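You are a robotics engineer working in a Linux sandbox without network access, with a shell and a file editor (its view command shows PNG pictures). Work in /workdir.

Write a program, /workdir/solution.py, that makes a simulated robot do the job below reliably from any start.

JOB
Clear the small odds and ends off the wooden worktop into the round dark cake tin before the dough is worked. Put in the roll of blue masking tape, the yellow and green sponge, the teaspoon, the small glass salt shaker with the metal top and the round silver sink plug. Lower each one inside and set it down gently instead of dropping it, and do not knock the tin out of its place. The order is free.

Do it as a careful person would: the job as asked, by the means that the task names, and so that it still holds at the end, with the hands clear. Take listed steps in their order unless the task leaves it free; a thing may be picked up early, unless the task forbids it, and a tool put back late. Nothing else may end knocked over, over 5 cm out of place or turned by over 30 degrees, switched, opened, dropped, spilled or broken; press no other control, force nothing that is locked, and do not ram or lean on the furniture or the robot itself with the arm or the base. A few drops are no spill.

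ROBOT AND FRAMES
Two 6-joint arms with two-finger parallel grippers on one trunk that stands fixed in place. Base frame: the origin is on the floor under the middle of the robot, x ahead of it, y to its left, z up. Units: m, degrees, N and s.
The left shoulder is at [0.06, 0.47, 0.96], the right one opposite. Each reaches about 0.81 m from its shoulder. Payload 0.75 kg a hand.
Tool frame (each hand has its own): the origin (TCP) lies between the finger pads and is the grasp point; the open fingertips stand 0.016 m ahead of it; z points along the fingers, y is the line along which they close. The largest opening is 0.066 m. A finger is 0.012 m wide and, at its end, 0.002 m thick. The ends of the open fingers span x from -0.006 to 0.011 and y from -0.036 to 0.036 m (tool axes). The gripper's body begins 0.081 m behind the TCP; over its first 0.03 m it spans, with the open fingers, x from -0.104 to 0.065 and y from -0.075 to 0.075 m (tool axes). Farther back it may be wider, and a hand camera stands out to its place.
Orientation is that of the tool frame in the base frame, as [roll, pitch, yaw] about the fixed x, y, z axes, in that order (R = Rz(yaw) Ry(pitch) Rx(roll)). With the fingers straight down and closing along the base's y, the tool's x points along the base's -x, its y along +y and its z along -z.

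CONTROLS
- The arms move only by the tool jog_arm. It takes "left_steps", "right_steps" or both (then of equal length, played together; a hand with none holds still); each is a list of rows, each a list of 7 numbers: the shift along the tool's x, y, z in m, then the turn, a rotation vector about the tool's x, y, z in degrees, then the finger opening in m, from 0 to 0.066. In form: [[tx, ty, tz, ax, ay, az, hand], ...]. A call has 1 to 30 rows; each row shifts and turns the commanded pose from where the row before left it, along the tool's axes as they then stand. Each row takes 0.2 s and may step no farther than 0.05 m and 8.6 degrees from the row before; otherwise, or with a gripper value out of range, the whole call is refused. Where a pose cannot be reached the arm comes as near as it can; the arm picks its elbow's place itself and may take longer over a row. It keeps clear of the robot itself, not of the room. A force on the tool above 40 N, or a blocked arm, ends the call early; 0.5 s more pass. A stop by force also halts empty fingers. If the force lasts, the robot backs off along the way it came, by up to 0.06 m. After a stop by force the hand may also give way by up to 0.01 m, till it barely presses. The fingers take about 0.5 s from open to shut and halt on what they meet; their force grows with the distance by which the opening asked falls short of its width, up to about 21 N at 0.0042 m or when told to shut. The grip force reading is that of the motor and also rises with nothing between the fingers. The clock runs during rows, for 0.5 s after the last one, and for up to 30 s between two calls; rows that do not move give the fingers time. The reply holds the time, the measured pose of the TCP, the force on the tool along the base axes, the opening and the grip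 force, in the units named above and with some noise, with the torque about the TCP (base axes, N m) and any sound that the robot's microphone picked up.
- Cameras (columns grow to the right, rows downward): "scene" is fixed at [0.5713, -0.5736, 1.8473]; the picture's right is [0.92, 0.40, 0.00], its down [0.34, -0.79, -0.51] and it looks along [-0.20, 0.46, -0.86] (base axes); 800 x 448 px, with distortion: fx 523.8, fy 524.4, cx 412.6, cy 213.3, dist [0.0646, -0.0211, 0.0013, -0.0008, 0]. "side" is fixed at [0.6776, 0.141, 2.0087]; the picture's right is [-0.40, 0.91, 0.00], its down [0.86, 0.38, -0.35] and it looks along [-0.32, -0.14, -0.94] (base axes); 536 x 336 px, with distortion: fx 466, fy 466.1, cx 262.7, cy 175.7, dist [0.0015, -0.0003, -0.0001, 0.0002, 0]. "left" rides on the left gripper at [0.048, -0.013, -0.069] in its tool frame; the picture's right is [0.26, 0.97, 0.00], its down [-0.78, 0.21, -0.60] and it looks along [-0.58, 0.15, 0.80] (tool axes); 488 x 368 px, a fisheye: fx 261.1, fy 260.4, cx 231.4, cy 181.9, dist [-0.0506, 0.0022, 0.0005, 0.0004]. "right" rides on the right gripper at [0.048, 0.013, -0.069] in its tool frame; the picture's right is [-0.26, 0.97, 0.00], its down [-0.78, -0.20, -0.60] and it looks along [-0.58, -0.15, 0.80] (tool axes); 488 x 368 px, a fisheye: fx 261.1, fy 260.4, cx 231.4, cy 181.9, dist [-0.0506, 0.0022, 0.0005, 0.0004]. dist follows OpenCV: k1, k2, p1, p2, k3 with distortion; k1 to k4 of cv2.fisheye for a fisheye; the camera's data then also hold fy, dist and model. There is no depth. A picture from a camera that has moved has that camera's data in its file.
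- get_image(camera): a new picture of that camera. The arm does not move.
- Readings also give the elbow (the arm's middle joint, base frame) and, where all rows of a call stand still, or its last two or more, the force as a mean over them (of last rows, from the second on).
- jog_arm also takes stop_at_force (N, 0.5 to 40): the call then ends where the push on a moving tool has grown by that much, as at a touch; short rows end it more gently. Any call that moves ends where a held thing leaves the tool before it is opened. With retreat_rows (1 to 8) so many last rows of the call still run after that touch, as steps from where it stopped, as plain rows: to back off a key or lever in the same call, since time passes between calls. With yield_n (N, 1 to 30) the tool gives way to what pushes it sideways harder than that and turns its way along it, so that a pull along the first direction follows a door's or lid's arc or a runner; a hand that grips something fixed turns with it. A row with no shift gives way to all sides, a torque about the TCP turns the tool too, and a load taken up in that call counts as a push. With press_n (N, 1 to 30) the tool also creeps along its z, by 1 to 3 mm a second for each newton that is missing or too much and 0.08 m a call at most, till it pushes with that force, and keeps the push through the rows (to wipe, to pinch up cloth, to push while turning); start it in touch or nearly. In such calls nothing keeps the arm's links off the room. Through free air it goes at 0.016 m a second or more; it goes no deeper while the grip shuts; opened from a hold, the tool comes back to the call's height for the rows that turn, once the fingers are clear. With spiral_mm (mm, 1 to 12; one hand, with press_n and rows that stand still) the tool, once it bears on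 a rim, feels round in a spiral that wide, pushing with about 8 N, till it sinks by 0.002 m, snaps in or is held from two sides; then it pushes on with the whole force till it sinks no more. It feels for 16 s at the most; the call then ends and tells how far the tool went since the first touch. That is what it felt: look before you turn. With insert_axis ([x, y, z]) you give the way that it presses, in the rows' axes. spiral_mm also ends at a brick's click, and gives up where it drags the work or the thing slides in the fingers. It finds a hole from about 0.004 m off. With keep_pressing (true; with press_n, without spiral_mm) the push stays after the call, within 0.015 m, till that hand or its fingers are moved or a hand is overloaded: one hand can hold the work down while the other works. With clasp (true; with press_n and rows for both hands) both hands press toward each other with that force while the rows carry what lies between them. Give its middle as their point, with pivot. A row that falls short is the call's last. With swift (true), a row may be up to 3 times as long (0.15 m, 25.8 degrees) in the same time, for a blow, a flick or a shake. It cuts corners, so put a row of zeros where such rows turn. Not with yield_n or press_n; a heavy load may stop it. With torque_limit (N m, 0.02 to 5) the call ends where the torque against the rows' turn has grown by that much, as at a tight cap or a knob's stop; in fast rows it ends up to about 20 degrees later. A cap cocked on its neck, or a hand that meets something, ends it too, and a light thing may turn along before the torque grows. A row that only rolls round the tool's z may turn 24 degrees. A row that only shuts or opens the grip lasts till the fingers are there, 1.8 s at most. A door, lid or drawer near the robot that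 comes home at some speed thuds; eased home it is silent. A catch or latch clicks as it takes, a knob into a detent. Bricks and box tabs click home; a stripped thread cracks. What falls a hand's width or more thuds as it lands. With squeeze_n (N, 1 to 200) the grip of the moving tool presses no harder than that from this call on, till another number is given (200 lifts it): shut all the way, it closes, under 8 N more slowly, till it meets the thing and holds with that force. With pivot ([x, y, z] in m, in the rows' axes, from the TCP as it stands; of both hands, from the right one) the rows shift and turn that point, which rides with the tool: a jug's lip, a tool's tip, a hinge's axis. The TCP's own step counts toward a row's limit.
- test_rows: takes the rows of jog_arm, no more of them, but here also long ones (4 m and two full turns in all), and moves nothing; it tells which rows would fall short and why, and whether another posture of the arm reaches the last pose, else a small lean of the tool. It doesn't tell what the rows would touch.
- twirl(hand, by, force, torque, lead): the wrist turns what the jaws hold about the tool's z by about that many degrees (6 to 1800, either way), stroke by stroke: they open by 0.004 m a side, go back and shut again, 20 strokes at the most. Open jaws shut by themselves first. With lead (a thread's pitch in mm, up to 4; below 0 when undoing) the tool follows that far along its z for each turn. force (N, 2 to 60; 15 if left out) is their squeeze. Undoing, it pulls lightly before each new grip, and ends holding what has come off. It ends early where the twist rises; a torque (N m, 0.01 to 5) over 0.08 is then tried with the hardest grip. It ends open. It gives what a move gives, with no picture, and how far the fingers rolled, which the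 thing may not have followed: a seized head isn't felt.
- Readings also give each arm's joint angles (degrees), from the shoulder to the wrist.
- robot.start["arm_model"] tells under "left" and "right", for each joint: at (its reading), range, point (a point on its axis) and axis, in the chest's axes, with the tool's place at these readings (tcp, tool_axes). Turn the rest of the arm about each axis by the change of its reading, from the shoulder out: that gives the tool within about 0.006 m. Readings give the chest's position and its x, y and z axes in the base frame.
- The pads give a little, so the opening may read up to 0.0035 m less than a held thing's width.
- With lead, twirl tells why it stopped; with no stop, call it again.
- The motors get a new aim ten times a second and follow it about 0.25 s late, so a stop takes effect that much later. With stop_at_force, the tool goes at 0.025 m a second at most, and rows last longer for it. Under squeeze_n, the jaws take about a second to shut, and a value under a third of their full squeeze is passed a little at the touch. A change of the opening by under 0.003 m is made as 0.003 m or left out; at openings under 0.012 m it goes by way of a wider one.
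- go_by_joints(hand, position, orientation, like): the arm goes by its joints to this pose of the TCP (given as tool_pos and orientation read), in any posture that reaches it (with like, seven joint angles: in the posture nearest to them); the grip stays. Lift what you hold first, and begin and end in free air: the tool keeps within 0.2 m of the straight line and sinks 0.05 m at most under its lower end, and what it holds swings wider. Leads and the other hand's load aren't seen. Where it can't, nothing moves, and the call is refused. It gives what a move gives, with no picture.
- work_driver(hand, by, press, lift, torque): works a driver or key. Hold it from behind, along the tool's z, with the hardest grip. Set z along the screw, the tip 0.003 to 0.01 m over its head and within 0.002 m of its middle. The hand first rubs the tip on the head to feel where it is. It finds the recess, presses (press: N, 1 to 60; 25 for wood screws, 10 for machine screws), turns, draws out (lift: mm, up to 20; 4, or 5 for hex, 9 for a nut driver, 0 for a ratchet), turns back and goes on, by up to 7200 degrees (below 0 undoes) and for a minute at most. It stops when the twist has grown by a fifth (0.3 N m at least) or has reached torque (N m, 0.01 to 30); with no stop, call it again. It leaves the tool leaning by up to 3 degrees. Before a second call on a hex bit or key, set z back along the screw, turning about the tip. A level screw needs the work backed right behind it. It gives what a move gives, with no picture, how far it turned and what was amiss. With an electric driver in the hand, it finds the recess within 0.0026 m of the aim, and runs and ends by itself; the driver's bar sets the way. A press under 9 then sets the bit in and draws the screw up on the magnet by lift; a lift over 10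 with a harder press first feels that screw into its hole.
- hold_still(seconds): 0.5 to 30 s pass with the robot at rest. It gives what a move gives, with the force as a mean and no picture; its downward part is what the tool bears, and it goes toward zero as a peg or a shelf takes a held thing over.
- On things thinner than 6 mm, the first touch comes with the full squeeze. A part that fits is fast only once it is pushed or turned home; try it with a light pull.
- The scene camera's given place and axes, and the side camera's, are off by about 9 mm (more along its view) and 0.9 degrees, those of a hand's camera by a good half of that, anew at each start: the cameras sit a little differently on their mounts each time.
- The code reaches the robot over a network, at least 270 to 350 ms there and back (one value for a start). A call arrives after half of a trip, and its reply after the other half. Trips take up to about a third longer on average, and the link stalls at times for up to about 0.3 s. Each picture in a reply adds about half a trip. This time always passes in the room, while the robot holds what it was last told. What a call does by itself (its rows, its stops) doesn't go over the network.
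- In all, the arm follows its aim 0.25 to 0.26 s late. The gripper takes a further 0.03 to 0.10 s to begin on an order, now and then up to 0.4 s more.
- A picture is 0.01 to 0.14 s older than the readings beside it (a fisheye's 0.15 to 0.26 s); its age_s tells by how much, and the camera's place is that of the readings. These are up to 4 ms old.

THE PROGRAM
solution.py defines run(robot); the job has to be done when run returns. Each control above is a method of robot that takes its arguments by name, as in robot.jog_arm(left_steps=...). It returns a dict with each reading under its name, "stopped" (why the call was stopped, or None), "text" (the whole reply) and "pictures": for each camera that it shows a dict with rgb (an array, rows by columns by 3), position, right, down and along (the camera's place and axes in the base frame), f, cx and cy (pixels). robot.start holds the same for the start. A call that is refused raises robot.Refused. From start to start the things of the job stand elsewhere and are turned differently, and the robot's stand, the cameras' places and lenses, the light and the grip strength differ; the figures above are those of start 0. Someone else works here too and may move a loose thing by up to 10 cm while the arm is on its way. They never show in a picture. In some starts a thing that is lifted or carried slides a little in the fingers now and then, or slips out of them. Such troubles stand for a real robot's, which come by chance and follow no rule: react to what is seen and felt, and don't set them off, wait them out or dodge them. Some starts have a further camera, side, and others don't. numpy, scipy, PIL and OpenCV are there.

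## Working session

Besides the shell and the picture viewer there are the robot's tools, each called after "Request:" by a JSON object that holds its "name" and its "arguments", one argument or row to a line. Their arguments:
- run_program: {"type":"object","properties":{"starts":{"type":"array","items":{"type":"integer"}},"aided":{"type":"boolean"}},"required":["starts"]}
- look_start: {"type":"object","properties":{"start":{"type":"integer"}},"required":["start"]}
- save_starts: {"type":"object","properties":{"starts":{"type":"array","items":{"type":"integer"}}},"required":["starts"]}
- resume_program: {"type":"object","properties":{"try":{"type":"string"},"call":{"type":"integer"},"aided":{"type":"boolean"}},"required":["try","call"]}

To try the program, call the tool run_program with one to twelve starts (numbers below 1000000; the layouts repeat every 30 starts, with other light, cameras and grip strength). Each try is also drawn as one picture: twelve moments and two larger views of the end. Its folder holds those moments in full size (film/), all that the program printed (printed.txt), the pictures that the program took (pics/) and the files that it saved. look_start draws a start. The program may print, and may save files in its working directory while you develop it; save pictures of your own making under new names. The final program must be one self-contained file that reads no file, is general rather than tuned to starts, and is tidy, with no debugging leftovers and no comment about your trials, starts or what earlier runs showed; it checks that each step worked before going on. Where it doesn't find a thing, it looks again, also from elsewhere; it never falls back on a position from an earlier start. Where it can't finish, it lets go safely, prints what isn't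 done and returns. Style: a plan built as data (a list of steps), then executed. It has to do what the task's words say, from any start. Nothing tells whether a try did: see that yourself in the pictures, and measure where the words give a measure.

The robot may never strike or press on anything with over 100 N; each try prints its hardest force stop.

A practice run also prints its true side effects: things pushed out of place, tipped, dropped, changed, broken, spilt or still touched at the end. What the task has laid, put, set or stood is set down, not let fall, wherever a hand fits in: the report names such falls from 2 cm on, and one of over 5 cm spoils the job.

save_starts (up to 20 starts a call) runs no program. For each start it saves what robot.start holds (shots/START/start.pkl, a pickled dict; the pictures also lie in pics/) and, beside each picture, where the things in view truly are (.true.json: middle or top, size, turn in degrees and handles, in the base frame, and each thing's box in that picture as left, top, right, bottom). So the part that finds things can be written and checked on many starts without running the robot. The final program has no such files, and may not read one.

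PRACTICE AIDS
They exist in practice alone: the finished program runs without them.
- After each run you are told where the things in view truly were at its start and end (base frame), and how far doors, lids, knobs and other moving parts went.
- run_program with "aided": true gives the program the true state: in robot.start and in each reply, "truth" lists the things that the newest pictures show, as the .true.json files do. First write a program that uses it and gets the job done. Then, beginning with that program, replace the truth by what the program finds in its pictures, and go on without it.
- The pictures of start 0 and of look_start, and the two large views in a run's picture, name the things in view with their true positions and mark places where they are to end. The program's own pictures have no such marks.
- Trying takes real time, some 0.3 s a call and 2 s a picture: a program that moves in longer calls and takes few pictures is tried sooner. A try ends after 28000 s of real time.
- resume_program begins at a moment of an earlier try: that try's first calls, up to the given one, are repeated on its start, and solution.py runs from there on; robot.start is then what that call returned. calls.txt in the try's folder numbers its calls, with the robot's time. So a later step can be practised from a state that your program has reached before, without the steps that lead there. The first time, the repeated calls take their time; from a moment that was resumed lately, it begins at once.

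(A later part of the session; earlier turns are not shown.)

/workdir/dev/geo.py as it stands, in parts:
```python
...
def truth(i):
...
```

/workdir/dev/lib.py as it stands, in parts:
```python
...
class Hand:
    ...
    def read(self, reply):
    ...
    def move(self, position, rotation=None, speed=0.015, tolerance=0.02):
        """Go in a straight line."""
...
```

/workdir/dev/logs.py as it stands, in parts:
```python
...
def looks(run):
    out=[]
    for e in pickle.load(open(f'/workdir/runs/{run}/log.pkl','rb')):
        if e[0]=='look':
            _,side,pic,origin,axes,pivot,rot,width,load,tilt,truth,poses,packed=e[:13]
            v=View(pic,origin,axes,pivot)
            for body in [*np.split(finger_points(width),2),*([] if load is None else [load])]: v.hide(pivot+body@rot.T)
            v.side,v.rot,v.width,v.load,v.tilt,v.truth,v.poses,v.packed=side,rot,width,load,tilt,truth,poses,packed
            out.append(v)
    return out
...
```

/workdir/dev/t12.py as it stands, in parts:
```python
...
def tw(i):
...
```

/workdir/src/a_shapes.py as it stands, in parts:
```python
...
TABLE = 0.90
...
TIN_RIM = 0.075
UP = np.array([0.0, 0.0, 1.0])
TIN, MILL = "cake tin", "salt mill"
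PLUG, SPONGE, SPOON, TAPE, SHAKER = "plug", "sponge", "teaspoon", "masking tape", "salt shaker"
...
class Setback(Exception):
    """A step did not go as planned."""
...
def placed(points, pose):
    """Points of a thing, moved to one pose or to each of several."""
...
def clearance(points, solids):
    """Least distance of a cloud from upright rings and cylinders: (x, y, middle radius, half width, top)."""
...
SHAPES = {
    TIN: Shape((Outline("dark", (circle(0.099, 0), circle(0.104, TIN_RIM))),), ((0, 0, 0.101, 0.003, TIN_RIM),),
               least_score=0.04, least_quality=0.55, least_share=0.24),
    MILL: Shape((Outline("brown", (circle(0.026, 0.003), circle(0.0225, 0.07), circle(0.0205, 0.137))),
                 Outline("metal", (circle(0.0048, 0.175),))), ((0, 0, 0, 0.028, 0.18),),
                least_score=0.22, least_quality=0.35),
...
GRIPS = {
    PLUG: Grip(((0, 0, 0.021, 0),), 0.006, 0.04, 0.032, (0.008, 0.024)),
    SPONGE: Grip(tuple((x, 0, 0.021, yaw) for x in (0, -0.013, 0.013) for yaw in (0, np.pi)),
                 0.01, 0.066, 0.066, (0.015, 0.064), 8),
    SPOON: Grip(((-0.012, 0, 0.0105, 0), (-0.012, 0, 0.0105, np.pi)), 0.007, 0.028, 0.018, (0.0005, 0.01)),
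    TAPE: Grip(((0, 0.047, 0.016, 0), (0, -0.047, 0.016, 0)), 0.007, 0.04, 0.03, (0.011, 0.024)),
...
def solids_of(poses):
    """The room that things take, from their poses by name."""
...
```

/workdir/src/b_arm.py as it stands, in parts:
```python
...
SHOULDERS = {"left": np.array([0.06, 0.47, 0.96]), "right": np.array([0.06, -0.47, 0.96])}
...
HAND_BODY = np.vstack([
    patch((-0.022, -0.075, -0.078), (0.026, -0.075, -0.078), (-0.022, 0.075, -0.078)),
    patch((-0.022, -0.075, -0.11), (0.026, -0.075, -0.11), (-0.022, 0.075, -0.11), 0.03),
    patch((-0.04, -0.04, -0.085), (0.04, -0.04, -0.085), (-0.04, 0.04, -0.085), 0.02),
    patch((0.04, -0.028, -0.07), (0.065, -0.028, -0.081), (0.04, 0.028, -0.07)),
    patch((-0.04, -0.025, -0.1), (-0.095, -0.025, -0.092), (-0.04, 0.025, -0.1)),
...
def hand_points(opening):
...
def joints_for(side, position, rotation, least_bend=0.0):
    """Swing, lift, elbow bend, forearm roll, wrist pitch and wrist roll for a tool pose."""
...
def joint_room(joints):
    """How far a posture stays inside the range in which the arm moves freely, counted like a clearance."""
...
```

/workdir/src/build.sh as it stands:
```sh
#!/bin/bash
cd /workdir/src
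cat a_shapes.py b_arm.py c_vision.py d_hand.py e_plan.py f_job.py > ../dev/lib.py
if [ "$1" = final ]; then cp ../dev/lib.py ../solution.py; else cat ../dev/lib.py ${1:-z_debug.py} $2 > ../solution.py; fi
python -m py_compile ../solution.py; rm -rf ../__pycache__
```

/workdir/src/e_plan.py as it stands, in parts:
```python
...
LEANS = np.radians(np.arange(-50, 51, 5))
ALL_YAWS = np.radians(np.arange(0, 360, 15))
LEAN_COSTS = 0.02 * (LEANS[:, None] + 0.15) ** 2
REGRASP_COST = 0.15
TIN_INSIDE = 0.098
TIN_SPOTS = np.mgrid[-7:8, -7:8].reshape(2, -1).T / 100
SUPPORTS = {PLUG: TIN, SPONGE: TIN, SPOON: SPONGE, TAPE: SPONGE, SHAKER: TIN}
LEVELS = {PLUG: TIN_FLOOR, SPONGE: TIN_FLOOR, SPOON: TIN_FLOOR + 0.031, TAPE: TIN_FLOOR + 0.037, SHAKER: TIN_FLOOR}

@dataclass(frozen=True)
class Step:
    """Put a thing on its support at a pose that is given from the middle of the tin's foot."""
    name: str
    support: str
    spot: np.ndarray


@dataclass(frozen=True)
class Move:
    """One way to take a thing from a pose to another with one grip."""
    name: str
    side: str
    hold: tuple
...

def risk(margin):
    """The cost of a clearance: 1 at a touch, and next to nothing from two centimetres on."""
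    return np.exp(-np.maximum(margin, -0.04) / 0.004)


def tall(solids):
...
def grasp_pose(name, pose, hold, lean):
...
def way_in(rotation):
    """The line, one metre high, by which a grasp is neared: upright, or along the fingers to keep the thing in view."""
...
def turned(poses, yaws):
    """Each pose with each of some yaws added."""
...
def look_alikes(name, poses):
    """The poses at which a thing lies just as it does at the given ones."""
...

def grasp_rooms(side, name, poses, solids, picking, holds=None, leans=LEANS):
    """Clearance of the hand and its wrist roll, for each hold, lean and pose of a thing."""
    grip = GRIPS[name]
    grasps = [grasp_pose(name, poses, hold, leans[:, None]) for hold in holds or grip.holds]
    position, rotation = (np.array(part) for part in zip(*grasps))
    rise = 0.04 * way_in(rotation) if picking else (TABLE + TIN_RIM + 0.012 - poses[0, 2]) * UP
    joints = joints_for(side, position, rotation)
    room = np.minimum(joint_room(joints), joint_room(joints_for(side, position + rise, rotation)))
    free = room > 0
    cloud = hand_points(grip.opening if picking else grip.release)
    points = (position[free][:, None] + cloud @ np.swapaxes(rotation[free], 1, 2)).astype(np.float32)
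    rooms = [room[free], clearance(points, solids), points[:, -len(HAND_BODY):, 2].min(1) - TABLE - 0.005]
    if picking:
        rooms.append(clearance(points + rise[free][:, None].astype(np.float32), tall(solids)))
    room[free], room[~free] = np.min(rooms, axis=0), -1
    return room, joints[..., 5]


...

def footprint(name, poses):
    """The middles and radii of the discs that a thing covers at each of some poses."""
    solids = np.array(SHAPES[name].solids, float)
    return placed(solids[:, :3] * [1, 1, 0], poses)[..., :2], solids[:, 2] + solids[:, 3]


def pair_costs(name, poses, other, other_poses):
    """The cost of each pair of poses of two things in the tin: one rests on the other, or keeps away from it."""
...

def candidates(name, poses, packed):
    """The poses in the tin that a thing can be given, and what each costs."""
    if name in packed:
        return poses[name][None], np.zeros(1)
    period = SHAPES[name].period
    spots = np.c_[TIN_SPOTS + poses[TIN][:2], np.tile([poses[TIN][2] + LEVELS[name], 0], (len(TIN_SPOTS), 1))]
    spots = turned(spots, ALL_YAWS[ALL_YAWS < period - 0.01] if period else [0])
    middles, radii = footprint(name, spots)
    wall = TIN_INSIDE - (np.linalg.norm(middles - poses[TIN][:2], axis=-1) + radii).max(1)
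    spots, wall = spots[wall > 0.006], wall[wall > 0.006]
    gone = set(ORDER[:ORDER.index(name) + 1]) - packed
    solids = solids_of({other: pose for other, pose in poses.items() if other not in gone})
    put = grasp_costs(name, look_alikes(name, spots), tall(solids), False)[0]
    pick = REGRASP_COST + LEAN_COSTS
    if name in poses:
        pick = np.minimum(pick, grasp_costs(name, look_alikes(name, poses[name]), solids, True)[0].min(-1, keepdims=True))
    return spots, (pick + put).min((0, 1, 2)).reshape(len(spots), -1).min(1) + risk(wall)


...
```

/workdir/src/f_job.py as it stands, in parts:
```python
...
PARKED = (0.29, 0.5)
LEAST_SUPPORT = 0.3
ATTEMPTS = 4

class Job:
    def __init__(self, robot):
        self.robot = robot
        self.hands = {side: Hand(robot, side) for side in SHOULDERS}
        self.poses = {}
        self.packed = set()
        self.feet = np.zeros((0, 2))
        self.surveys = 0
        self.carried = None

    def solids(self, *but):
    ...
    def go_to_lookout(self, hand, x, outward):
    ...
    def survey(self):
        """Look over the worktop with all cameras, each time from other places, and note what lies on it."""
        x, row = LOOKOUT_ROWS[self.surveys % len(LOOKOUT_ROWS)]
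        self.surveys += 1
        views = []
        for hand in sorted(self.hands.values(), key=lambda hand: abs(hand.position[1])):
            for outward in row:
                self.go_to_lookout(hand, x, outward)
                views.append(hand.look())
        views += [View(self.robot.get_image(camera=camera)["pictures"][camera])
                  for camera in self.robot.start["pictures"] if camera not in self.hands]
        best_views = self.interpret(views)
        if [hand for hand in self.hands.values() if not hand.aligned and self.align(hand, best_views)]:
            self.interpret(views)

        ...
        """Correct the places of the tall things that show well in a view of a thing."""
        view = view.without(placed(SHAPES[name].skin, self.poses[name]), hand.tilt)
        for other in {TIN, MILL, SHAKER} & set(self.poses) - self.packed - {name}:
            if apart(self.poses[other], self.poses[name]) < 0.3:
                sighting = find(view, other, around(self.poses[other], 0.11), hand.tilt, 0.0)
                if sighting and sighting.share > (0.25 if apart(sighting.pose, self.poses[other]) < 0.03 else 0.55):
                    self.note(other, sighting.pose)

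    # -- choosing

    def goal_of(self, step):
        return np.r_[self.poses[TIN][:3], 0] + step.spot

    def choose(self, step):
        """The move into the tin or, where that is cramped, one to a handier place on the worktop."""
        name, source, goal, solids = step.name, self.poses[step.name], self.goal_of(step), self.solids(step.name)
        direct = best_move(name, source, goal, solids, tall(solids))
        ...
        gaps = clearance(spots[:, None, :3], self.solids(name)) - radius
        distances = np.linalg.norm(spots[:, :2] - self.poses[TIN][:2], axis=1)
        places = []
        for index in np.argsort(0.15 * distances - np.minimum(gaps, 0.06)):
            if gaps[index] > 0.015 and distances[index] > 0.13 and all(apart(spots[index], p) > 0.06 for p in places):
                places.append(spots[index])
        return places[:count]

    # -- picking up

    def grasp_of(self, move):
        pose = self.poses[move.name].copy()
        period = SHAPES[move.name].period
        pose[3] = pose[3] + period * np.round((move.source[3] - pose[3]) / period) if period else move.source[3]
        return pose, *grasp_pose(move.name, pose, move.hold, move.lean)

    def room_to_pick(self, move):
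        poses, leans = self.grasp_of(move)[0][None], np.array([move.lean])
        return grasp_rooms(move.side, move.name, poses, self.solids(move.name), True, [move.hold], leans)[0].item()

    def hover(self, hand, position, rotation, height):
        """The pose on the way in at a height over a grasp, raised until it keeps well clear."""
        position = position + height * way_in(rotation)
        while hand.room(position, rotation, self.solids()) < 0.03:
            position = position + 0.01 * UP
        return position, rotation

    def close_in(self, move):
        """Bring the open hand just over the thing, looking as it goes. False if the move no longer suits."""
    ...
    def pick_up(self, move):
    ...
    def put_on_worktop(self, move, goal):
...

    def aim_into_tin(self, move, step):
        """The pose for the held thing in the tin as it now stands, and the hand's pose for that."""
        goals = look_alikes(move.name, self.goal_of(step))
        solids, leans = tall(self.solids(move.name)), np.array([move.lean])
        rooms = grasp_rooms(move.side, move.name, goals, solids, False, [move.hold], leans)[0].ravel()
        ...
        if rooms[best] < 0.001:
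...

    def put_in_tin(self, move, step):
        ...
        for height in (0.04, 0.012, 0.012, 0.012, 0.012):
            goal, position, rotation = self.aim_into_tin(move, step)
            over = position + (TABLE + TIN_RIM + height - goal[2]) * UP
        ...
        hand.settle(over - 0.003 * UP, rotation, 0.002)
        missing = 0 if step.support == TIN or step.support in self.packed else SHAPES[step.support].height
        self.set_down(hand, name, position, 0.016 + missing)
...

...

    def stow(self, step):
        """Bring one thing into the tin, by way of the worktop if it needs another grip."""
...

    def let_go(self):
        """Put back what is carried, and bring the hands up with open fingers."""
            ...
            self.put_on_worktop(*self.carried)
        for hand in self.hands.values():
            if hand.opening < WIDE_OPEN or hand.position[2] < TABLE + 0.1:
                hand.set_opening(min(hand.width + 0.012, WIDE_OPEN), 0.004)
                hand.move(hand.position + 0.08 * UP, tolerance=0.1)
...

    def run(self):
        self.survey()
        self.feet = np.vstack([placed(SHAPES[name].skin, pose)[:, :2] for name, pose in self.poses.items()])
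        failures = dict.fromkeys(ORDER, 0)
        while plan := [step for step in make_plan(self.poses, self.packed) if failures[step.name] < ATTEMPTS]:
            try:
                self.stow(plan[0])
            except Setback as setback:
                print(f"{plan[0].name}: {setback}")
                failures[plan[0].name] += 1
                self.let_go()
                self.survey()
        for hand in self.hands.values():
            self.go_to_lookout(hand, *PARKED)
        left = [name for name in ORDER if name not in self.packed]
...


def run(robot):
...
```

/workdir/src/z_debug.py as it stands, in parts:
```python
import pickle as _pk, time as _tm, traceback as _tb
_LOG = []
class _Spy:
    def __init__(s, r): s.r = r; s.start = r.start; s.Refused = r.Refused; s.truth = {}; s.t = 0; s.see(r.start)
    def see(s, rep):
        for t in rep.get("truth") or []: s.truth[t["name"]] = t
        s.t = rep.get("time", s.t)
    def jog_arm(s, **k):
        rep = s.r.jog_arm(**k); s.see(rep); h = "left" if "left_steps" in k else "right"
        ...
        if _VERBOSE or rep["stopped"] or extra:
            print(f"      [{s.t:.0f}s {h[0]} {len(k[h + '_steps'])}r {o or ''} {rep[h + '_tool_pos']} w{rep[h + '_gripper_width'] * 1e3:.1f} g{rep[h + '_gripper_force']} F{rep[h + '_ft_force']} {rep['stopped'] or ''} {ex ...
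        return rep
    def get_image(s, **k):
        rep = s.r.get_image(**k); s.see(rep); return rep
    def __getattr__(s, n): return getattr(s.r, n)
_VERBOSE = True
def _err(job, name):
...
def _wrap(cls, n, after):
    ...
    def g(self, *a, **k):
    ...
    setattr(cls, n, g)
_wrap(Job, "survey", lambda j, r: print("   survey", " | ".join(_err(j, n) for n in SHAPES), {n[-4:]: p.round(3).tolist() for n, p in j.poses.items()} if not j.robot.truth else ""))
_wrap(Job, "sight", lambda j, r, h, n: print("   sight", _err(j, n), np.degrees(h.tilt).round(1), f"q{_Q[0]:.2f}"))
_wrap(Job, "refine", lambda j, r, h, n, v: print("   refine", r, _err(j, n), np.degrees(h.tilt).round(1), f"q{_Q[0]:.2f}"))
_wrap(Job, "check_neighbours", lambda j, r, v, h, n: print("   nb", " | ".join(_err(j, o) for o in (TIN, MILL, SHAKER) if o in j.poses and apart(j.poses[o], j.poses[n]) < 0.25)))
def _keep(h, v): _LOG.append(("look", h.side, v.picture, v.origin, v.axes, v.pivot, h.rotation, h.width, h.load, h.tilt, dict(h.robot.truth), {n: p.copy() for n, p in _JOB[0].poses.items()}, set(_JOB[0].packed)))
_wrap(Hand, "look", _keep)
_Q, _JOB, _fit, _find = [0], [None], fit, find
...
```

```bash
cd /workdir/src; python - <<'E'
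s=open('e_plan.py').read()
a=s.index('@dataclass(frozen=True)\nclass Step');b=s.index('def risk(')
s=s[:a]+'''@dataclass(frozen=True)
class Step:
    """Take a thing from one pose to another with one grip. The goal lies in the tin if the tin's pose is given."""
    name: str
    side: str
    hold: tuple
    lean: float
    source: np.ndarray
    goal: np.ndarray
    tin: np.ndarray = None


'''+s[b:]
a=s.index('def grasp_rooms(');b=s.index('def footprint(')
s=s[:a]+'''def grasp_room(side, name, poses, hold, lean, solids, picking):
    """Clearance of the hand (-1 out of reach) and its wrist roll, for each pose of a thing."""
    position, rotation = grasp_pose(name, poses, hold, lean)
    rise = 0.04 * way_in(rotation) if picking else (TABLE + TIN_RIM + 0.012 - poses[:, 2:3]) * UP
    joints = joints_for(side, position, rotation)
    room = np.minimum(joint_room(joints), joint_room(joints_for(side, position + rise, rotation)))
    free = room > 0
    cloud = hand_points(GRIPS[name].opening if picking else GRIPS[name].release)
    points = position[free, None] + cloud @ np.swapaxes(rotation[free], 1, 2)
    rooms = [room[free], clearance(points, solids), points[:, -len(HAND_BODY):, 2].min(1) - TABLE - 0.005]
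    if picking:
        rooms.append(clearance(points + rise[free, None], tall(solids)))
    room[free], room[~free] = np.min(rooms, axis=0), -1
    return room, joints[:, 5]


def grasps_of(name):
    return [(side, hold, lean) for side in SHOULDERS for hold in GRIPS[name].holds for lean in LEANS]


def grasp_costs(name, poses, solids, picking):
    """Cost and wrist roll of each way to grasp a thing (rows) at each of some poses (columns)."""
    rooms, twists = zip(*(grasp_room(side, name, poses, hold, lean, solids, picking) for side, hold, lean in grasps_of(name)))
    return risk(np.array(rooms)) + [[0.02 * (lean + 0.15) ** 2] for _, _, lean in grasps_of(name)], np.array(twists)


def best_step(name, source, goal, solids, tin=None):
    """The step with most room at both ends, little lean and little turning of the wrist."""
    sources, goals = look_alikes(name, source), look_alikes(name, goal)
    pick, pick_twist = grasp_costs(name, sources, solids, True)
    put, put_twist = grasp_costs(name, goals, solids, True) if tin is None else grasp_costs(name, goals, tall(solids), False)
    cost = pick[:, :, None] + put[:, None] + 0.003 * np.abs(pick_twist[:, :, None] - put_twist[:, None])
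    grasp, start, end = np.unravel_index(np.argmin(cost), cost.shape)
    return Step(name, *grasps_of(name)[grasp], sources[start], goals[end], tin)


'''+s[b:]
a=s.index('def candidates(')
s=s[:a]+'''def stopovers(name, solids, tin, worktop):
    """Poses on the worktop near the tin at which a thing can be put down for another grip, and their costs."""
    (low_x, low_y), (high_x, high_y) = worktop
    places = np.mgrid[low_x + 0.035:high_x:0.035, low_y:high_y:0.04, TABLE:TABLE + 1, 0:1].reshape(4, -1).T
    places = places[np.abs(np.linalg.norm(places[:, :2] - tin[:2], axis=1) - 0.21) < 0.07]
    stops = turned(places, ALL_YAWS[::2])
    skins = placed(SHAPES[name].skin, stops)
    on_worktop = ((skins[..., :2] > worktop[0]) & (skins[..., :2] < worktop[1])).all((1, 2))
    gaps = clearance(skins, solids)
    return stops[on_worktop & (gaps > 0.015)], risk(gaps[on_worktop & (gaps > 0.015)] - 0.008)


class Options:
    """The poses in the tin that a thing can be given, what each costs, and the steps that take it there."""

    def __init__(self, name, poses, packed, worktop):
        self.name, self.tin = name, poses[TIN]
        self.source = None if name in packed else poses.get(name)
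        if name in packed:
            self.spots, self.costs = poses[name][None], np.zeros(1)
            return
        gone = set(ORDER[:ORDER.index(name) + 1]) - packed
        self.solids = solids_of({other: pose for other, pose in poses.items() if other not in gone})
        self.spots, self.costs = self.spots_in_tin()
        put = grasp_costs(name, look_alikes(name, self.spots), tall(self.solids), False)[0]
        put = put.reshape(len(put), len(self.spots), -1).min(2)
        self.stops, fetch = ([None], np.zeros((len(put), 1))) if self.source is None else self.ways_to_fetch(worktop)
        total = fetch.min(1, keepdims=True) + put
        self.costs += total.min(0)
        self.ways = fetch.argmin(1)[total.argmin(0)]

    def spots_in_tin(self):
        period = SHAPES[self.name].period
        spots = np.c_[TIN_SPOTS + self.tin[:2], np.tile([self.tin[2] + LEVELS[self.name], 0], (len(TIN_SPOTS), 1))]
        spots = turned(spots, ALL_YAWS[ALL_YAWS < period - 0.01] if period else [0])
        middles, radii = footprint(self.name, spots)
        wall = TIN_INSIDE - (np.linalg.norm(middles - self.tin[:2], axis=-1) + radii).max(1)
        return spots[wall > 0.006], risk(wall[wall > 0.006])

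    def ways_to_fetch(self, worktop):
        """The cost of getting the thing into each grasp (rows), directly or by way of each stopover (columns)."""
        direct = grasp_costs(self.name, look_alikes(self.name, self.source), self.solids, True)[0].min(1, keepdims=True)
        stops, stop_costs = stopovers(self.name, self.solids, self.tin, worktop)
        at_stop = grasp_costs(self.name, stops, self.solids, True)[0]
        there = (direct + at_stop).min(0)
        if not SHAPES[self.name].period:
            there = there.reshape(-1, len(ALL_YAWS[::2])).min(1).repeat(len(ALL_YAWS[::2]))
        return [None, *stops], np.c_[direct, REGRASP_COST + stop_costs + there + at_stop]

    def steps(self, index):
        if self.source is None or self.costs[index] > HOPELESS:
            return []
        stop = self.stops[self.ways[index]]
        if stop is None:
            return [best_step(self.name, self.source, self.spots[index], self.solids, self.tin)]
        return [best_step(self.name, self.source, stop, self.solids),
                best_step(self.name, stop, self.spots[index], self.solids, self.tin)]


def make_plan(poses, packed, worktop):
    """The steps that are left, for the arrangement in the tin that leaves most room for things and hands.

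    Once the sponge and the shaker have their places, those of the other three do not depend on each other.
    """
    options = {name: Options(name, poses, packed, worktop) for name in ORDER}
    pairs = {(name, other): pair_costs(name, options[name].spots, other, options[other].spots)
             for name in (SPONGE, SHAKER) for other in ORDER if other not in (name, SPONGE)}
    others = (PLUG, SPOON, TAPE)

    def costs_of(name, sponge):
        return options[name].costs + pairs[SPONGE, name][sponge] + pairs[SHAKER, name]

    total = options[SPONGE].costs[:, None] + options[SHAKER].costs + pairs[SPONGE, SHAKER]
    total += [sum(costs_of(name, sponge).min(1) for name in others) for sponge in range(len(total))]
    chosen = dict(zip((SPONGE, SHAKER), np.unravel_index(np.argmin(total), total.shape)))
    chosen.update({name: np.argmin(costs_of(name, chosen[SPONGE])[chosen[SHAKER]]) for name in others})
    return [step for name in ORDER for step in options[name].steps(chosen[name])]


'''
s=s.replace("LEAN_COSTS = 0.02 * (LEANS[:, None] + 0.15) ** 2\n","").replace("REGRASP_COST = 0.15\n","REGRASP_COST = 0.15\nHOPELESS = 2.0\n")
open('e_plan.py','w').write(s)

s=open('f_job.py').read()
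a=s.index('    # -- choosing');b=s.index('    # -- picking up')
s=s[:a]+s[b:]
a=s.index('    def room_to_pick');b=s.index('    def hover(')
s=s[:a]+'''    def room_to_pick(self, step):
        poses = self.grasp_of(step)[0][None]
        return grasp_room(step.side, step.name, poses, step.hold, step.lean, self.solids(step.name), True)[0][0]

'''+s[b:]
a=s.index('    def aim_into_tin');b=s.index('        views = []\n        for height')
s=s[:a]+'''    def aim_into_tin(self, step):
        """The pose for the held thing in the tin as it now stands, and the hand's pose for that."""
        goals = look_alikes(step.name, step.goal + np.r_[(self.poses[TIN] - step.tin)[:3], 0])
        rooms = grasp_room(step.side, step.name, goals, step.hold, step.lean, tall(self.solids(step.name)), False)[0]
        best = np.argmin(risk(rooms) + 0.05 * (1 - np.cos(goals[:, 3] - step.goal[3])))
        if rooms[best] < 0.001:
            raise Setback(f"no room to lower the {step.name} into the tin")
        return goals[best], *grasp_pose(step.name, goals[best], step.hold, step.lean)

    def put_in_tin(self, step):
        name, hand = step.name, self.hands[step.side]
'''+s[b:]
s=s.replace('self.aim_into_tin(move, step)','self.aim_into_tin(step)')
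s=s.replace("missing = 0 if step.support == TIN or step.support in self.packed else SHAPES[step.support].height","missing = 0 if SUPPORTS[name] in {TIN, *self.packed} else SHAPES[SUPPORTS[name]].height")
a=s.index('    def stow(');b=s.index('    def let_go')
s=s[:a]+'''    def execute(self, step):
        print(f"{step.name}: {step.side} hand, {'to a handier place' if step.tin is None else 'into the tin'}")
        self.go_to_lookout(self.hands["left" if step.side == "right" else "right"], *PARKED)
        if self.close_in(step):
            self.pick_up(step)
            if step.tin is None:
                self.put_on_worktop(step, step.goal)
            else:
                self.put_in_tin(step)

'''+s[b:]
a=s.index('    def run(self):');b=s.index('        for hand in self.hands.values():\n            self.go_to_lookout(hand, *PARKED)\n        left')
s=s[:a]+'''    def run(self):
        self.survey()
        feet = np.vstack([placed(SHAPES[name].skin, pose)[:, :2] for name, pose in self.poses.items()])
        worktop = feet.min(0), feet.max(0)
        tries = dict.fromkeys(ORDER, 0)
        while plan := [step for step in make_plan(self.poses, self.packed, worktop) if tries[step.name] < ATTEMPTS]:
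            tries[plan[0].name] += 1
            try:
                self.execute(plan[0])
            except Setback as setback:
                print(f"{plan[0].name}: {setback}")
                self.let_go()
                self.survey()
'''+s[b:]
import re
s=re.sub(r'(?<![\.\w])move(?![\w(])','step',s).replace("ATTEMPTS = 4","ATTEMPTS = 7").replace("        self.feet = np.zeros((0, 2))\n","")
open('f_job.py','w').write(s)
E
grep -n "step no longer\|hand.step" f_job.py; ./build.sh; cd ../dev; cat > u7.py <<'E'
from t12 import *
class R: pass
for i in map(int,sys.argv[1:]):
    r=R();r.start=geo.start(i);j=Job(r);j.poses=tw(i);t0=time.time()
    feet=np.vstack([placed(SHAPES[n].skin,p) for n,p in j.poses.items()])[:,:2];wt=feet.min(0),feet.max(0)
    out=[]
    for m in make_plan(j.poses,j.packed,wt):
        pk=j.room_to_pick(m)
        pt=grasp_room(m.side,m.name,m.goal[None],m.hold,m.lean,tall(j.solids(m.name)),False)[0].item()
        out.append(f'{m.name[-4:]} {m.side[0]}{np.degrees(m.lean):3.0f} {pk*1e3:2.0f}/{pt*1e3:2.0f}'+('' if m.tin is not None else f' ->{m.goal[:2].round(2)}'))
        j.poses[m.name]=m.goal
    P=j.poses;g=lambda a,b:-4*np.log(pair_costs(a,P[a][None],b,P[b][None]).item())
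    wall=[(TIN_INSIDE-(np.linalg.norm(footprint(n,P[n][None])[0]-P[TIN][:2],axis=-1)+footprint(n,P[n][None])[1]).max())*1e3 for n in ORDER]
    print(i,' | '.join(out),'gap',np.round([g(SPONGE,o) for o in (PLUG,SPOON,TAPE,SHAKER)]+[g(SHAKER,o) for o in (PLUG,SPOON,TAPE)]).astype(int),'wall',np.round(wall).astype(int),round(time.time()-t0,1),flush=True)
E
export OMP_NUM_THREADS=1; (python u7.py $(seq 0 14) > /tmp/a.txt &  python u7.py $(seq 15 29) > /tmp/b.txt; wait); cat /tmp/a.txt /tmp/b.txt
```

```text
147:        """Bring the open hand just over the thing, looking as it goes. False if the step no longer suits."""
0 plug r-10 54/41 ->[ 0.36 -0.11] | plug l 35 19/ 5 | onge r 45 34/12 | poon l-10 18/27 ->[0.5  0.25] | poon l-35 32/18 | tape l-35 38/26 | aker l-20 67/11 gap [11 16 16 21 18 39 15] wall [ 7 10 21 10 10] 7.0
15 plug r-20 54/18 | onge r  0 67/13 | poon l 25 30/23 | tape l-25 38/27 | aker l 45 30/14 gap [14 26 26 18 16 44 15] wall [10 15 20 10 13] 8.1Traceback (most recent call last):
  File "/workdir/dev/u7.py", line 7, in <module>
    for m in make_plan(j.poses,j.packed,wt):
             ~~~~~~~~~^^^^^^^^^^^^^^^^^^^^^
  File "/workdir/dev/lib.py", line 759, in make_plan
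    options = {name: Options(name, poses, packed, worktop) for name in ORDER}
                     ~~~~~~~^^^^^^^^^^^^^^^^^^^^^^^^^^^^^^
  File "/workdir/dev/lib.py", line 721, in __init__
    self.stops, fetch = ([None], np.zeros((len(put), 1))) if self.source is None else self.ways_to_fetch(worktop)
                                                                                      ~~~~~~~~~~~~~~~~~~^^^^^^^^^
  File "/workdir/dev/lib.py", line 741, in ways_to_fetch
    there = there.reshape(-1, len(ALL_YAWS[::2])).min(1).repeat(len(ALL_YAWS[::2]))
            ~~~~~~~~~~~~~^^^^^^^^^^^^^^^^^^^^^^^^
ValueError: cannot reshape array of size 236 into shape (12)
Traceback (most recent call last):
  File "/workdir/dev/u7.py", line 7, in <module>
    for m in make_plan(j.poses,j.packed,wt):
             ~~~~~~~~~^^^^^^^^^^^^^^^^^^^^^
  File "/workdir/dev/lib.py", line 759, in make_plan
    options = {name: Options(name, poses, packed, worktop) for name in ORDER}
                     ~~~~~~~^^^^^^^^^^^^^^^^^^^^^^^^^^^^^^
  File "/workdir/dev/lib.py", line 721, in __init__
    self.stops, fetch = ([None], np.zeros((len(put), 1))) if self.source is None else self.ways_to_fetch(worktop)
                                                                                      ~~~~~~~~~~~~~~~~~~^^^^^^^^^
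  File "/workdir/dev/lib.py", line 741, in ways_to_fetch
    there = there.reshape(-1, len(ALL_YAWS[::2])).min(1).repeat(len(ALL_YAWS[::2]))
            ~~~~~~~~~~~~~^^^^^^^^^^^^^^^^^^^^^^^^
ValueError: cannot reshape array of size 146 into shape (12)
```

```bash
cd /workdir/src; python - <<'E'
s=open('e_plan.py').read()
s=s.replace("            there = there.reshape(-1, len(ALL_YAWS[::2])).min(1).repeat(len(ALL_YAWS[::2]))\n","            there = np.where((stops[:, None, :2] == stops[:, :2]).all(2), there, np.inf).min(1, initial=np.inf)\n")
open('e_plan.py','w').write(s)
E
./build.sh; cd ../dev; export OMP_NUM_THREADS=1; (python u7.py $(seq 0 14) > /tmp/a.txt &  python u7.py $(seq 15 29) > /tmp/b.txt; wait); cat /tmp/a.txt /tmp/b.txt
```

```text
0 plug r-10 54/41 ->[ 0.36 -0.11] | plug l 35 19/ 5 | onge r 45 34/12 | poon l-10 18/27 ->[0.5  0.25] | poon l-35 32/18 | tape l-35 38/26 | aker l-20 67/11 gap [11 16 16 21 18 39 15] wall [ 7 10 21 10 10] 6.4
1 plug r 30 46/21 | onge r-15 57/11 | poon l-25 39/26 | tape l-25 61/26 | aker l 45 43/14 gap [14 26 26 18 16 44 15] wall [10 15 20 10 13] 8.2
2 plug r-15 51/29 | onge r  0 55/12 | poon l-30 20/23 | tape l-30 49/29 | aker r 40 20/18 gap [12 26 16 17 12 31 15] wall [14 16 19 12 14] 12.5
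3 plug r 20 52/25 | onge r  0 68/12 | poon l-40 20/12 | tape l-40 25/15 | aker l-30 51/10 gap [12 26 26 18 17 38 13] wall [10 16 19 10 16] 8.5
4 plug r 35 38/16 | onge r-20 32/ 7 | poon l-30 24/22 | tape l-30 45/23 | aker l 50 57/14 gap [14 26 26 22 16 44 15] wall [10 17 20 10 13] 7.8
5 plug r 35 37/16 | onge r-20 41/ 8 | poon l 20 25/26 | tape l-10 61/24 | aker l 40 31/15 gap [ 9 26 26 19 16 52 12] wall [14 20 18 12 13] 8.7
6 plug r-20 35/18 | onge r  0 60/12 | poon l-30 25/18 | tape l-35 38/19 | aker l-20 56/14 gap [12 26 16 18 17 38 14] wall [10 16 19 12 16] 8.4
7 plug r 30 57/15 | onge r 25 69/11 | poon l 15 25/23 | tape l-20 46/31 | aker l-35 61/18 gap [11 26 16 16 17 58 14] wall [10 14 20 12 16] 9.5
8 plug r-15 87/29 | onge r  0 33/12 | poon l-35 32/18 | tape l-30 44/18 | aker r 35 26/18 gap [12 26 16 17 12 56 15] wall [14 16 20 12 14] 10.9
9 plug r 35 29/20 | onge r-20 49/ 8 | poon l 25 19/27 | tape l-25 61/29 | aker l-15 60/15 gap [15 16 12 12 21 31 12] wall [13 17 18 14 14] 7.6
10 plug r 25 71/26 | onge r  0 47/12 | poon r 50  3/16 ->[ 0.41 -0.37] | poon r  5 81/26 | tape l-35 38/15 | aker l-10 48/28 ->[0.31 0.03] | aker r-35 39/18 gap [12 26 16 17 12 56 15] wall [14 16 20 12 14] 9.3
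11 plug r-15 35/25 | onge r-10 17/14 | poon l-30 16/16 | tape l-35 38/18 | aker l-20 65/13 gap [11 16 16 17 26 24 15] wall [10 14 20 12 14] 11.0
12 plug r-15 59/26 | onge r  0 61/12 | poon l-30 32/23 | tape l-30 34/18 | aker l 50 44/11 gap [12 16 16 18 17 31 14] wall [10 16 18 12 16] 7.9
13 plug r-20 43/18 | onge r  0 39/12 | poon l-30  9/22 | tape l-35 38/22 | aker l-20 73/14 gap [12 26 16 18 17 38 14] wall [10 16 19 12 16] 9.0
14 plug r-15 42/18 | onge r  5 30/10 | poon l 10 29/15 ->[0.48 0.16] | poon l-40 20/ 9 | tape l-40 25/10 | aker r 40 26/18 gap [12 12 16 17 12 31 15] wall [14 16 12 12 14] 7.1
15 plug r-20 54/18 | onge r  0 67/13 | poon l 25 30/23 | tape l-25 38/27 | aker l 45 30/14 gap [14 26 26 18 16 44 15] wall [10 15 20 10 13] 7.3
16 plug r 20 79/24 | onge r  0 69/12 | poon l-25 36/28 | tape l-25 61/31 | aker l-10 46/16 gap [12 26 16 17 12 31 15] wall [14 16 19 12 14] 9.1
17 plug r-15 49/26 | onge r -5 32/15 | poon l-20 47/24 | tape l-20 54/24 | aker l 45 34/17 gap [11 26 16 17 26 31 15] wall [10 14 19 12 14] 11.2
18 plug r-15 61/26 | onge r  0 53/13 | poon r-40 12/15 | tape l-40 25/14 | aker l-10 51/24 ->[0.32 0.03] | aker r-20 27/17 gap [14 16 12 18 16 56 15] wall [10 15 25 14 13] 10.2
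19 plug r 20 61/25 | onge r  0 57/12 | poon l-30 44/21 | tape l-30 49/24 | aker r 35 27/18 gap [12 26 16 17 12 31 15] wall [14 16 19 12 14] 7.9
20 plug r-15 32/28 | onge r  0 58/12 | poon r 25  5/25 | tape l-40 25/10 | aker r 40 26/18 gap [12 26 16 17 12 56 15] wall [14 16 20 12 14] 10.4
21 plug r 30 51/21 | onge r-15 78/11 | poon l-25 13/21 | tape l-30 49/23 | aker l 50 28/13 gap [14 26 26 18 16 26 15] wall [10 15 17 10 13] 6.8
22 plug r-15 56/25 | onge r  0 30/13 | poon l-40 20/12 | tape l 40 27/15 | aker r-20 25/17 gap [14 16 12 18 16 53 15] wall [10 15 20 14 13] 10.3
23 plug r 25 39/19 | onge r-10 40/ 8 | poon l-35 32/22 | tape l-25 60/16 | aker r 40 22/15 gap [ 9 16 26 19 16 44 12] wall [14 20 22 12 13] 6.5
24 plug r 30 64/22 | onge r-10 51/11 | poon l-30 20/21 | tape l-35 33/24 | aker l 50 47/10 gap [12 26 16 18 17 38 14] wall [10 16 19 12 16] 6.1
25 plug r 30 60/17 | onge r-15 66/10 | poon l-20 28/22 | tape l-25 33/27 | aker l 45 48/15 gap [14 26 26 18 16 44 15] wall [10 15 20 10 13] 5.8
26 plug r-15 42/26 | onge r -5 22/16 | poon l-15 23/28 ->[0.31 0.03] | poon r-10 18/37 | tape l-40 25/13 | aker r 50 13/14 gap [11 26 26 17 26 56 14] wall [10 14 20 10 14] 11.5
27 plug r 50 27/12 | onge r 25 13/ 3 | poon l-35 32/19 | tape l-35 38/27 | aker l-20 27/11 gap [11 16 16 21 18 29 15] wall [ 7 10 18 10 10] 5.8
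28 plug r 35 44/ 9 | onge r 30 39/ 7 | poon l-15 55/36 | tape l-15 82/28 | aker l-30 72/19 gap [ 8 26 26 16 12 62 12] wall [14 18 21 14 14] 9.5
29 plug r 45 37/18 | onge r 35 52/ 6 | poon l-15 28/25 | tape l-10 49/32 | aker l -5 79/18 gap [ 8 26 26 16 12 62 12] wall [14 18 21 14 14] 10.2
```

```bash
cd /workdir/src; python - <<'E'
s=open('z_debug.py').read()
s=s.replace('''_wrap(Job, "survey", lambda j, r: print("   survey",''','''_wrap(Job, "interpret", lambda j, r, v: print("   survey",''')
s=s.replace('''_wrap(Job, "sight", lambda j, r, h, n: print("   sight", _err(j, n),''','''_wrap(Job, "measure", lambda j, r, h, n: print("   measure", _err(j, n), f"q{_Q[0]:.2f}", "true", (j.robot.truth.get(n) or {}).get("centre")))
_wrap(Job, "sight", lambda j, r, h, n: print("   sight", r is not None, _err(j, n),''')
s=s.replace('''def _keep(h, v): _LOG.append(("look", h.side,''','''_exec = Job.execute
def _execute(j, s):
    print(f"   step lean {np.degrees(s.lean):.0f} hold {np.round(s.hold, 3).tolist()} room {j.room_to_pick(s) * 1e3:.0f} from {s.source.round(3).tolist()} to {s.goal.round(3).tolist()}"); _exec(j, s)
Job.execute = _execute
def _keep(h, v): _LOG.append(("look", h.side,''')
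s=s.replace('''rep = s.r.get_image(**k); s.see(rep); return rep''','''rep = s.r.get_image(**k); s.see(rep)
        if k["camera"] not in SHOULDERS: _LOG.append(("fixed", rep["pictures"][k["camera"]], dict(s.truth)))
        return rep''')
s=s.replace('''            print(f"      [{s.t:.0f}s''','''            _OUT.write(f"      [{s.t:.0f}s''').replace('''{extra or ''}]")''','''{extra or ''}]\\n")
        if (rep["stopped"] and "stop_at_force" not in k) or extra: _print("   !!", f"{s.t:.0f}s", rep["stopped"], extra)''')
s=s.replace("_LOG = []\n",'''_LOG = []
_OUT = open("full.txt", "w"); _print = print
def print(*a):
    line = " ".join(map(str, a)); _OUT.write(line + "\\n"); _OUT.flush()
    if not line.startswith("  ") and not line.endswith("into the tin"): _print(line)
''')
open('z_debug.py','w').write(s)
E
./build.sh; sed -i 's/v.hide(pivot+body@rot.T)/v=v.without(pivot+body@rot.T)/; s/v=View(pic,origin,axes,pivot)/v=View(pic,origin,axes,pivot,side)/' ../dev/logs.py
```

```text
(no output)
```

Request:
{"name": "run_program", "arguments": {
  "starts": [1,7,2,3],
  "aided": true
}}

```text
start 1: the program ran to its end; ended at 1249 s after 535 calls; force stops 0; side effects: none; picture: runs/010_start1/film.png
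truly, at the start (base frame, m): masking tape middle [0.445, 0.431, 0.912], turned -25.0 degrees; cake tin middle [0.402, -0.024, 0.937], turned -78.0 degrees; sponge middle [0.43, -0.4, 0.916]; teaspoon middle [0.434, 0.239, 0.907], turned 19.0 degrees; salt shaker middle [0.31, 0.196, 0.944], turned 24.0 degrees; plug middle [0.328, -0.25, 0.913], turned -14.0 degrees
truly, at the end (base frame, m): masking tape middle [0.368, -0.009, 0.925], turned -91.0 degrees; cake tin middle [0.402, -0.024, 0.937], turned -78.0 degrees; sponge middle [0.407, -0.325, 0.936]; teaspoon middle [0.372, -0.021, 0.911], turned 87.0 degrees; salt shaker middle [0.31, 0.196, 0.944], turned 24.0 degrees; plug middle [0.389, -0.262, 0.913], turned 1.0 degrees; salt mill middle [0.45, -0.53, 0.99], turned -90.0 degrees; kitchen scale tare button middle [0.309, 0.755, 0.919], slid to -0.0 (shut 0.0, open 0.002); kitchen scale middle [0.395, 0.81, 0.909], turned -90.0 degrees
truly, parts that move: kitchen scale tare button slides from 0 (shut) to 2 (open) mm: -0 at the start, -0 to -0 on the way, -0 at the end; right pantry cupboard door turns from 0 (shut) to 108 (open) degrees: 0 at the start, 0 to 0 on the way, 0 at the end; top tool unit drawer slides from 0 (shut) to 475 (open) mm: 0 at the start, 0 to 0 on the way, 0 at the end; left pantry cupboard door turns from 0 (shut) to 108 (open) degrees: 0 at the start, 0 to 0 on the way, 0 at the end
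plug: the plug met something at +60 mm
plug: the plug met something at +57 mm
plug: the plug met something at +66 mm
plug: the plug met something at +60 mm
plug: the plug met something at +25 mm
plug: the plug met something at +57 mm
sponge: the sponge met something at +52 mm
sponge: the sponge met something at +43 mm
   !! 899s None ['heard: thud']
sponge: the sponge met something at +53 mm
Not done: plug, sponge, salt shaker
cpu 249 robot 1249.0

start 7: the program ran to its end; ended at 1528 s after 680 calls; force stops 0; side effects: sponge is still touched; picture: runs/010_start7/film.png
truly, at the start (base frame, m): masking tape middle [0.319, 0.438, 0.912], turned 104.0 degrees; cake tin middle [0.383, 0.01, 0.937], turned -90.0 degrees; sponge middle [0.407, -0.242, 0.916]; teaspoon middle [0.39, 0.224, 0.907], turned -64.0 degrees; salt shaker middle [0.243, 0.157, 0.944], turned 133.0 degrees; plug middle [0.287, -0.206, 0.913], turned 118.0 degrees; salt mill middle [0.4, -0.48, 0.99], turned -90.0 degrees
truly, at the end (base frame, m): masking tape middle [0.319, 0.438, 0.912], turned 104.0 degrees; cake tin middle [0.383, 0.01, 0.937], turned -90.0 degrees; sponge middle [0.305, -0.498, 0.958]; teaspoon middle [0.39, 0.224, 0.907], turned -64.0 degrees; salt shaker middle [0.243, 0.157, 0.944], turned 133.0 degrees; plug middle [0.285, -0.212, 0.913], turned 110.0 degrees; salt mill middle [0.4, -0.48, 0.99], turned -90.0 degrees; kitchen scale tare button middle [0.259, 0.805, 0.919], slid to -0.0 (shut 0.0, open 0.002); kitchen scale middle [0.345, 0.86, 0.909], turned -90.0 degrees
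truly, parts that move: kitchen scale tare button slides from 0 (shut) to 2 (open) mm: -0 at the start, -0 to -0 on the way, -0 at the end; right pantry cupboard door turns from 0 (shut) to 108 (open) degrees: 0 at the start, 0 to 0 on the way, 0 at the end
plug: the plug met something at +42 mm
plug: the plug met something at +55 mm
plug: the plug met something at +37 mm
plug: the plug met something at +53 mm
plug: the plug met something at +41 mm
plug: the plug met something at +44 mm
plug: the plug met something at +23 mm
sponge: the sponge met something at +58 mm
sponge: the sponge met something at +67 mm
sponge: the sponge met something at +27 mm
sponge: the sponge met something at +30 mm
sponge: the sponge met something at +26 mm
   !! 1333s None ['heard: thud']
sponge: the sponge met something at +60 mm
sponge: the tin is not where it was
Traceback (most recent call last):
  File "solution.py", line 1063, in run
    self.execute(plan[0])
    ~~~~~~~~~~~~^^^^^^^^^
  File "solution.py", line 1122, in _execute
    print(f"   step lean {np.degrees(s.lean):.0f} hold {np.round(s.hold, 3).tolist()} room {j.room_to_pick(s) * 1e3:.0f} from {s.source.round(3).tolist()} to {s.goal.round(3).tolist()}"); _exec(j, s)
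                                                                                                                                                                                            ~~~~~^^^^^^
  File "solution.py", line 1043, in execute
    self.put_in_tin(step)
    ~~~~~~~~~~~~~~~^^^^^^
  File "solution.py", line 1017, in put_in_tin
    raise Setback("the tin is not where it was")
<run_path>.Setback: the tin is not where it was

During handling of the above exception, another exception occurred:

Traceback (most recent call last):
  File "solution.py", line 1133, in run
    try: _JOB[0].run()
         ~~~~~~~~~~~^^
  File "solution.py", line 1066, in run
    self.let_go()
    ~~~~~~~~~~~^^
  File "solution.py", line 1048, in let_go
    self.put_on_worktop(*self.carried)
    ~~~~~~~~~~~~~~~~~~~^^^^^^^^^^^^^^^
  File "solution.py", line 990, in put_on_worktop
    self.set_down(hand, name, position, 0.015)
    ~~~~~~~~~~~~~^^^^^^^^^^^^^^^^^^^^^^^^^^^^^
  File "solution.py", line 978, in set_down
    raise Setback(f"the {name} {'met something' if touched else 'met nothing'} at {above * 1000:+.0f} mm")
<run_path>.Setback: the sponge met something at +23 mm

cpu 271 robot 1528.1

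start 2: the program ran to its end; ended at 792 s after 341 calls; force stops 0; side effects: none; picture: runs/010_start2/film.png
truly, at the start (base frame, m): masking tape middle [0.307, 0.322, 0.912], turned 73.0 degrees; cake tin middle [0.317, -0.084, 0.937], turned -8.0 degrees; sponge middle [0.389, -0.297, 0.916]; teaspoon middle [0.402, 0.215, 0.907], turned 173.0 degrees; salt shaker middle [0.383, 0.118, 0.944], turned 7.0 degrees; plug middle [0.272, -0.339, 0.913], turned -60.0 degrees
truly, at the end (base frame, m): masking tape middle [0.285, -0.081, 0.949], turned 17.0 degrees; cake tin middle [0.317, -0.084, 0.937], turned -8.0 degrees; sponge middle [0.281, -0.107, 0.92]; teaspoon middle [0.276, -0.078, 0.936], turned -73.0 degrees; salt shaker middle [0.383, 0.118, 0.944], turned 7.0 degrees; plug middle [0.357, -0.058, 0.917], turned -45.0 degrees; salt mill middle [0.4, -0.53, 0.99], turned -90.0 degrees; kitchen scale tare button middle [0.259, 0.755, 0.919], slid to -0.0 (shut 0.0, open 0.002); kitchen scale middle [0.345, 0.81, 0.909], turned -90.0 degrees
truly, parts that move: kitchen scale tare button slides from 0 (shut) to 2 (open) mm: -0 at the start, -0 to -0 on the way, -0 at the end; top tool unit drawer slides from 0 (shut) to 475 (open) mm: 0 at the start, 0 to 0 on the way, 0 at the end
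   !! 216s None ['left hand out of reach, approached as far as the arm can: row 5 (row 5: joint 5 at its end (1 is at the shoulder); short by 0.018 m and 0.0 degrees)']
teaspoon: the left hand ended 338 mm short (held up)
   !! 234s None ['left hand out of reach, approached as far as the arm can: row 5 (row 5: joint 5 at its end (1 is at the shoulder); short by 0.005 m and 0.0 degrees)']
   !! 306s None ['left hand out of reach, approached as far as the arm can: row 5 (row 5: joint 5 at its end (1 is at the shoulder); short by 0.009 m and 0.0 degrees)']
teaspoon: the left hand ended 343 mm short (held up)
   !! 324s None ['left hand out of reach, approached as far as the arm can: row 6 (row 6: joint 5 at its end (1 is at the shoulder); short by 0.011 m and 0.0 degrees)']
masking tape: the masking tape met something at +27 mm
masking tape: the masking tape met something at +35 mm
Not done: salt shaker
cpu 132 robot 791.5

start 3: the program ran to its end; ended at 330 s after 136 calls; force stops 0; side effects: sink sink drain1 plug was dropped, not set down; picture: runs/010_start3/film.png
truly, at the start (base frame, m): masking tape middle [0.445, 0.349, 0.912], turned -164.0 degrees; cake tin middle [0.413, -0.088, 0.937], turned -93.0 degrees; sponge middle [0.427, -0.355, 0.916]; teaspoon middle [0.447, 0.149, 0.907], turned -122.0 degrees; salt shaker middle [0.302, 0.212, 0.944], turned -122.0 degrees; plug middle [0.322, -0.355, 0.913], turned 146.0 degrees
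truly, at the end (base frame, m): masking tape middle [0.445, 0.349, 0.912], turned -164.0 degrees; cake tin middle [0.413, -0.088, 0.937], turned -93.0 degrees; sponge middle [0.427, -0.355, 0.916]; teaspoon middle [0.447, 0.149, 0.907], turned -122.0 degrees; salt shaker middle [0.302, 0.212, 0.944], turned -122.0 degrees; plug middle [0.404, -0.251, 0.913], turned 150.0 degrees; salt mill middle [0.45, -0.53, 0.99], turned -90.0 degrees; kitchen scale tare button middle [0.309, 0.755, 0.919], slid to -0.0 (shut 0.0, open 0.002); kitchen scale middle [0.395, 0.81, 0.909], turned -90.0 degrees
truly, parts that move: kitchen scale tare button slides from 0 (shut) to 2 (open) mm: -0 at the start, -0 to -0 on the way, -0 at the end; right pantry cupboard door turns from 0 (shut) to 108 (open) degrees: 0 at the start, 0 to 0 on the way, 0 at the end
plug: the plug met something at +60 mm
plug: the plug met something at +57 mm
   !! 326s stopped in row 12 (right hand): the held thing left the tool; the commanded pose is now the measured one []
plug: the right hand ended 136 mm short (stopped in row 12 (right hand): the held thing left the tool; the commanded pose is now the measured one)
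Traceback (most recent call last):
  File "solution.py", line 1063, in run
    self.execute(plan[0])
    ~~~~~~~~~~~~^^^^^^^^^
  File "solution.py", line 1122, in _execute
    print(f"   step lean {np.degrees(s.lean):.0f} hold {np.round(s.hold, 3).tolist()} room {j.room_to_pick(s) * 1e3:.0f} from {s.source.round(3).tolist()} to {s.goal.round(3).tolist()}"); _exec(j, s)
                                                                                                                                                                                            ~~~~~^^^^^^
  File "solution.py", line 1043, in execute
    self.put_in_tin(step)
    ~~~~~~~~~~~~~~~^^^^^^
  File "solution.py", line 1013, in put_in_tin
    hand.travel(over, rotation, self.solids(name), 0.02)
    ~~~~~~~~~~~^^^^^^^^^^^^^^^^^^^^^^^^^^^^^^^^^^^^^^^^^
  File "solution.py", line 553, in travel
    return self.run_path(np.vstack([paced(self.side, leg, speed) for leg in legs]), 0.03)
           ~~~~~~~~~~~~~^^^^^^^^^^^^^^^^^^^^^^^^^^^^^^^^^^^^^^^^^^^^^^^^^^^^^^^^^^^^^^^^^
  File "solution.py", line 519, in run_path
    raise Setback(f"the {self.side} hand ended {short * 1000:.0f} mm short ({self.stopped or 'held up'})")
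<run_path>.Setback: the right hand ended 136 mm short (stopped in row 12 (right hand): the held thing left the tool; the commanded pose is now the measured one)

During handling of the above exception, another exception occurred:

Traceback (most recent call last):
  File "solution.py", line 1133, in run
    try: _JOB[0].run()
         ~~~~~~~~~~~^^
  File "solution.py", line 1066, in run
    self.let_go()
    ~~~~~~~~~~~^^
  File "solution.py", line 1048, in let_go
    self.put_on_worktop(*self.carried)
    ~~~~~~~~~~~~~~~~~~~^^^^^^^^^^^^^^^
  File "solution.py", line 989, in put_on_worktop
    self.check_hold(hand, name)
    ~~~~~~~~~~~~~~~^^^^^^^^^^^^
  File "solution.py", line 965, in check_hold
    raise Setback(f"the {name} has left the fingers")
<run_path>.Setback: the plug has left the fingers

cpu 65 robot 330.0
```

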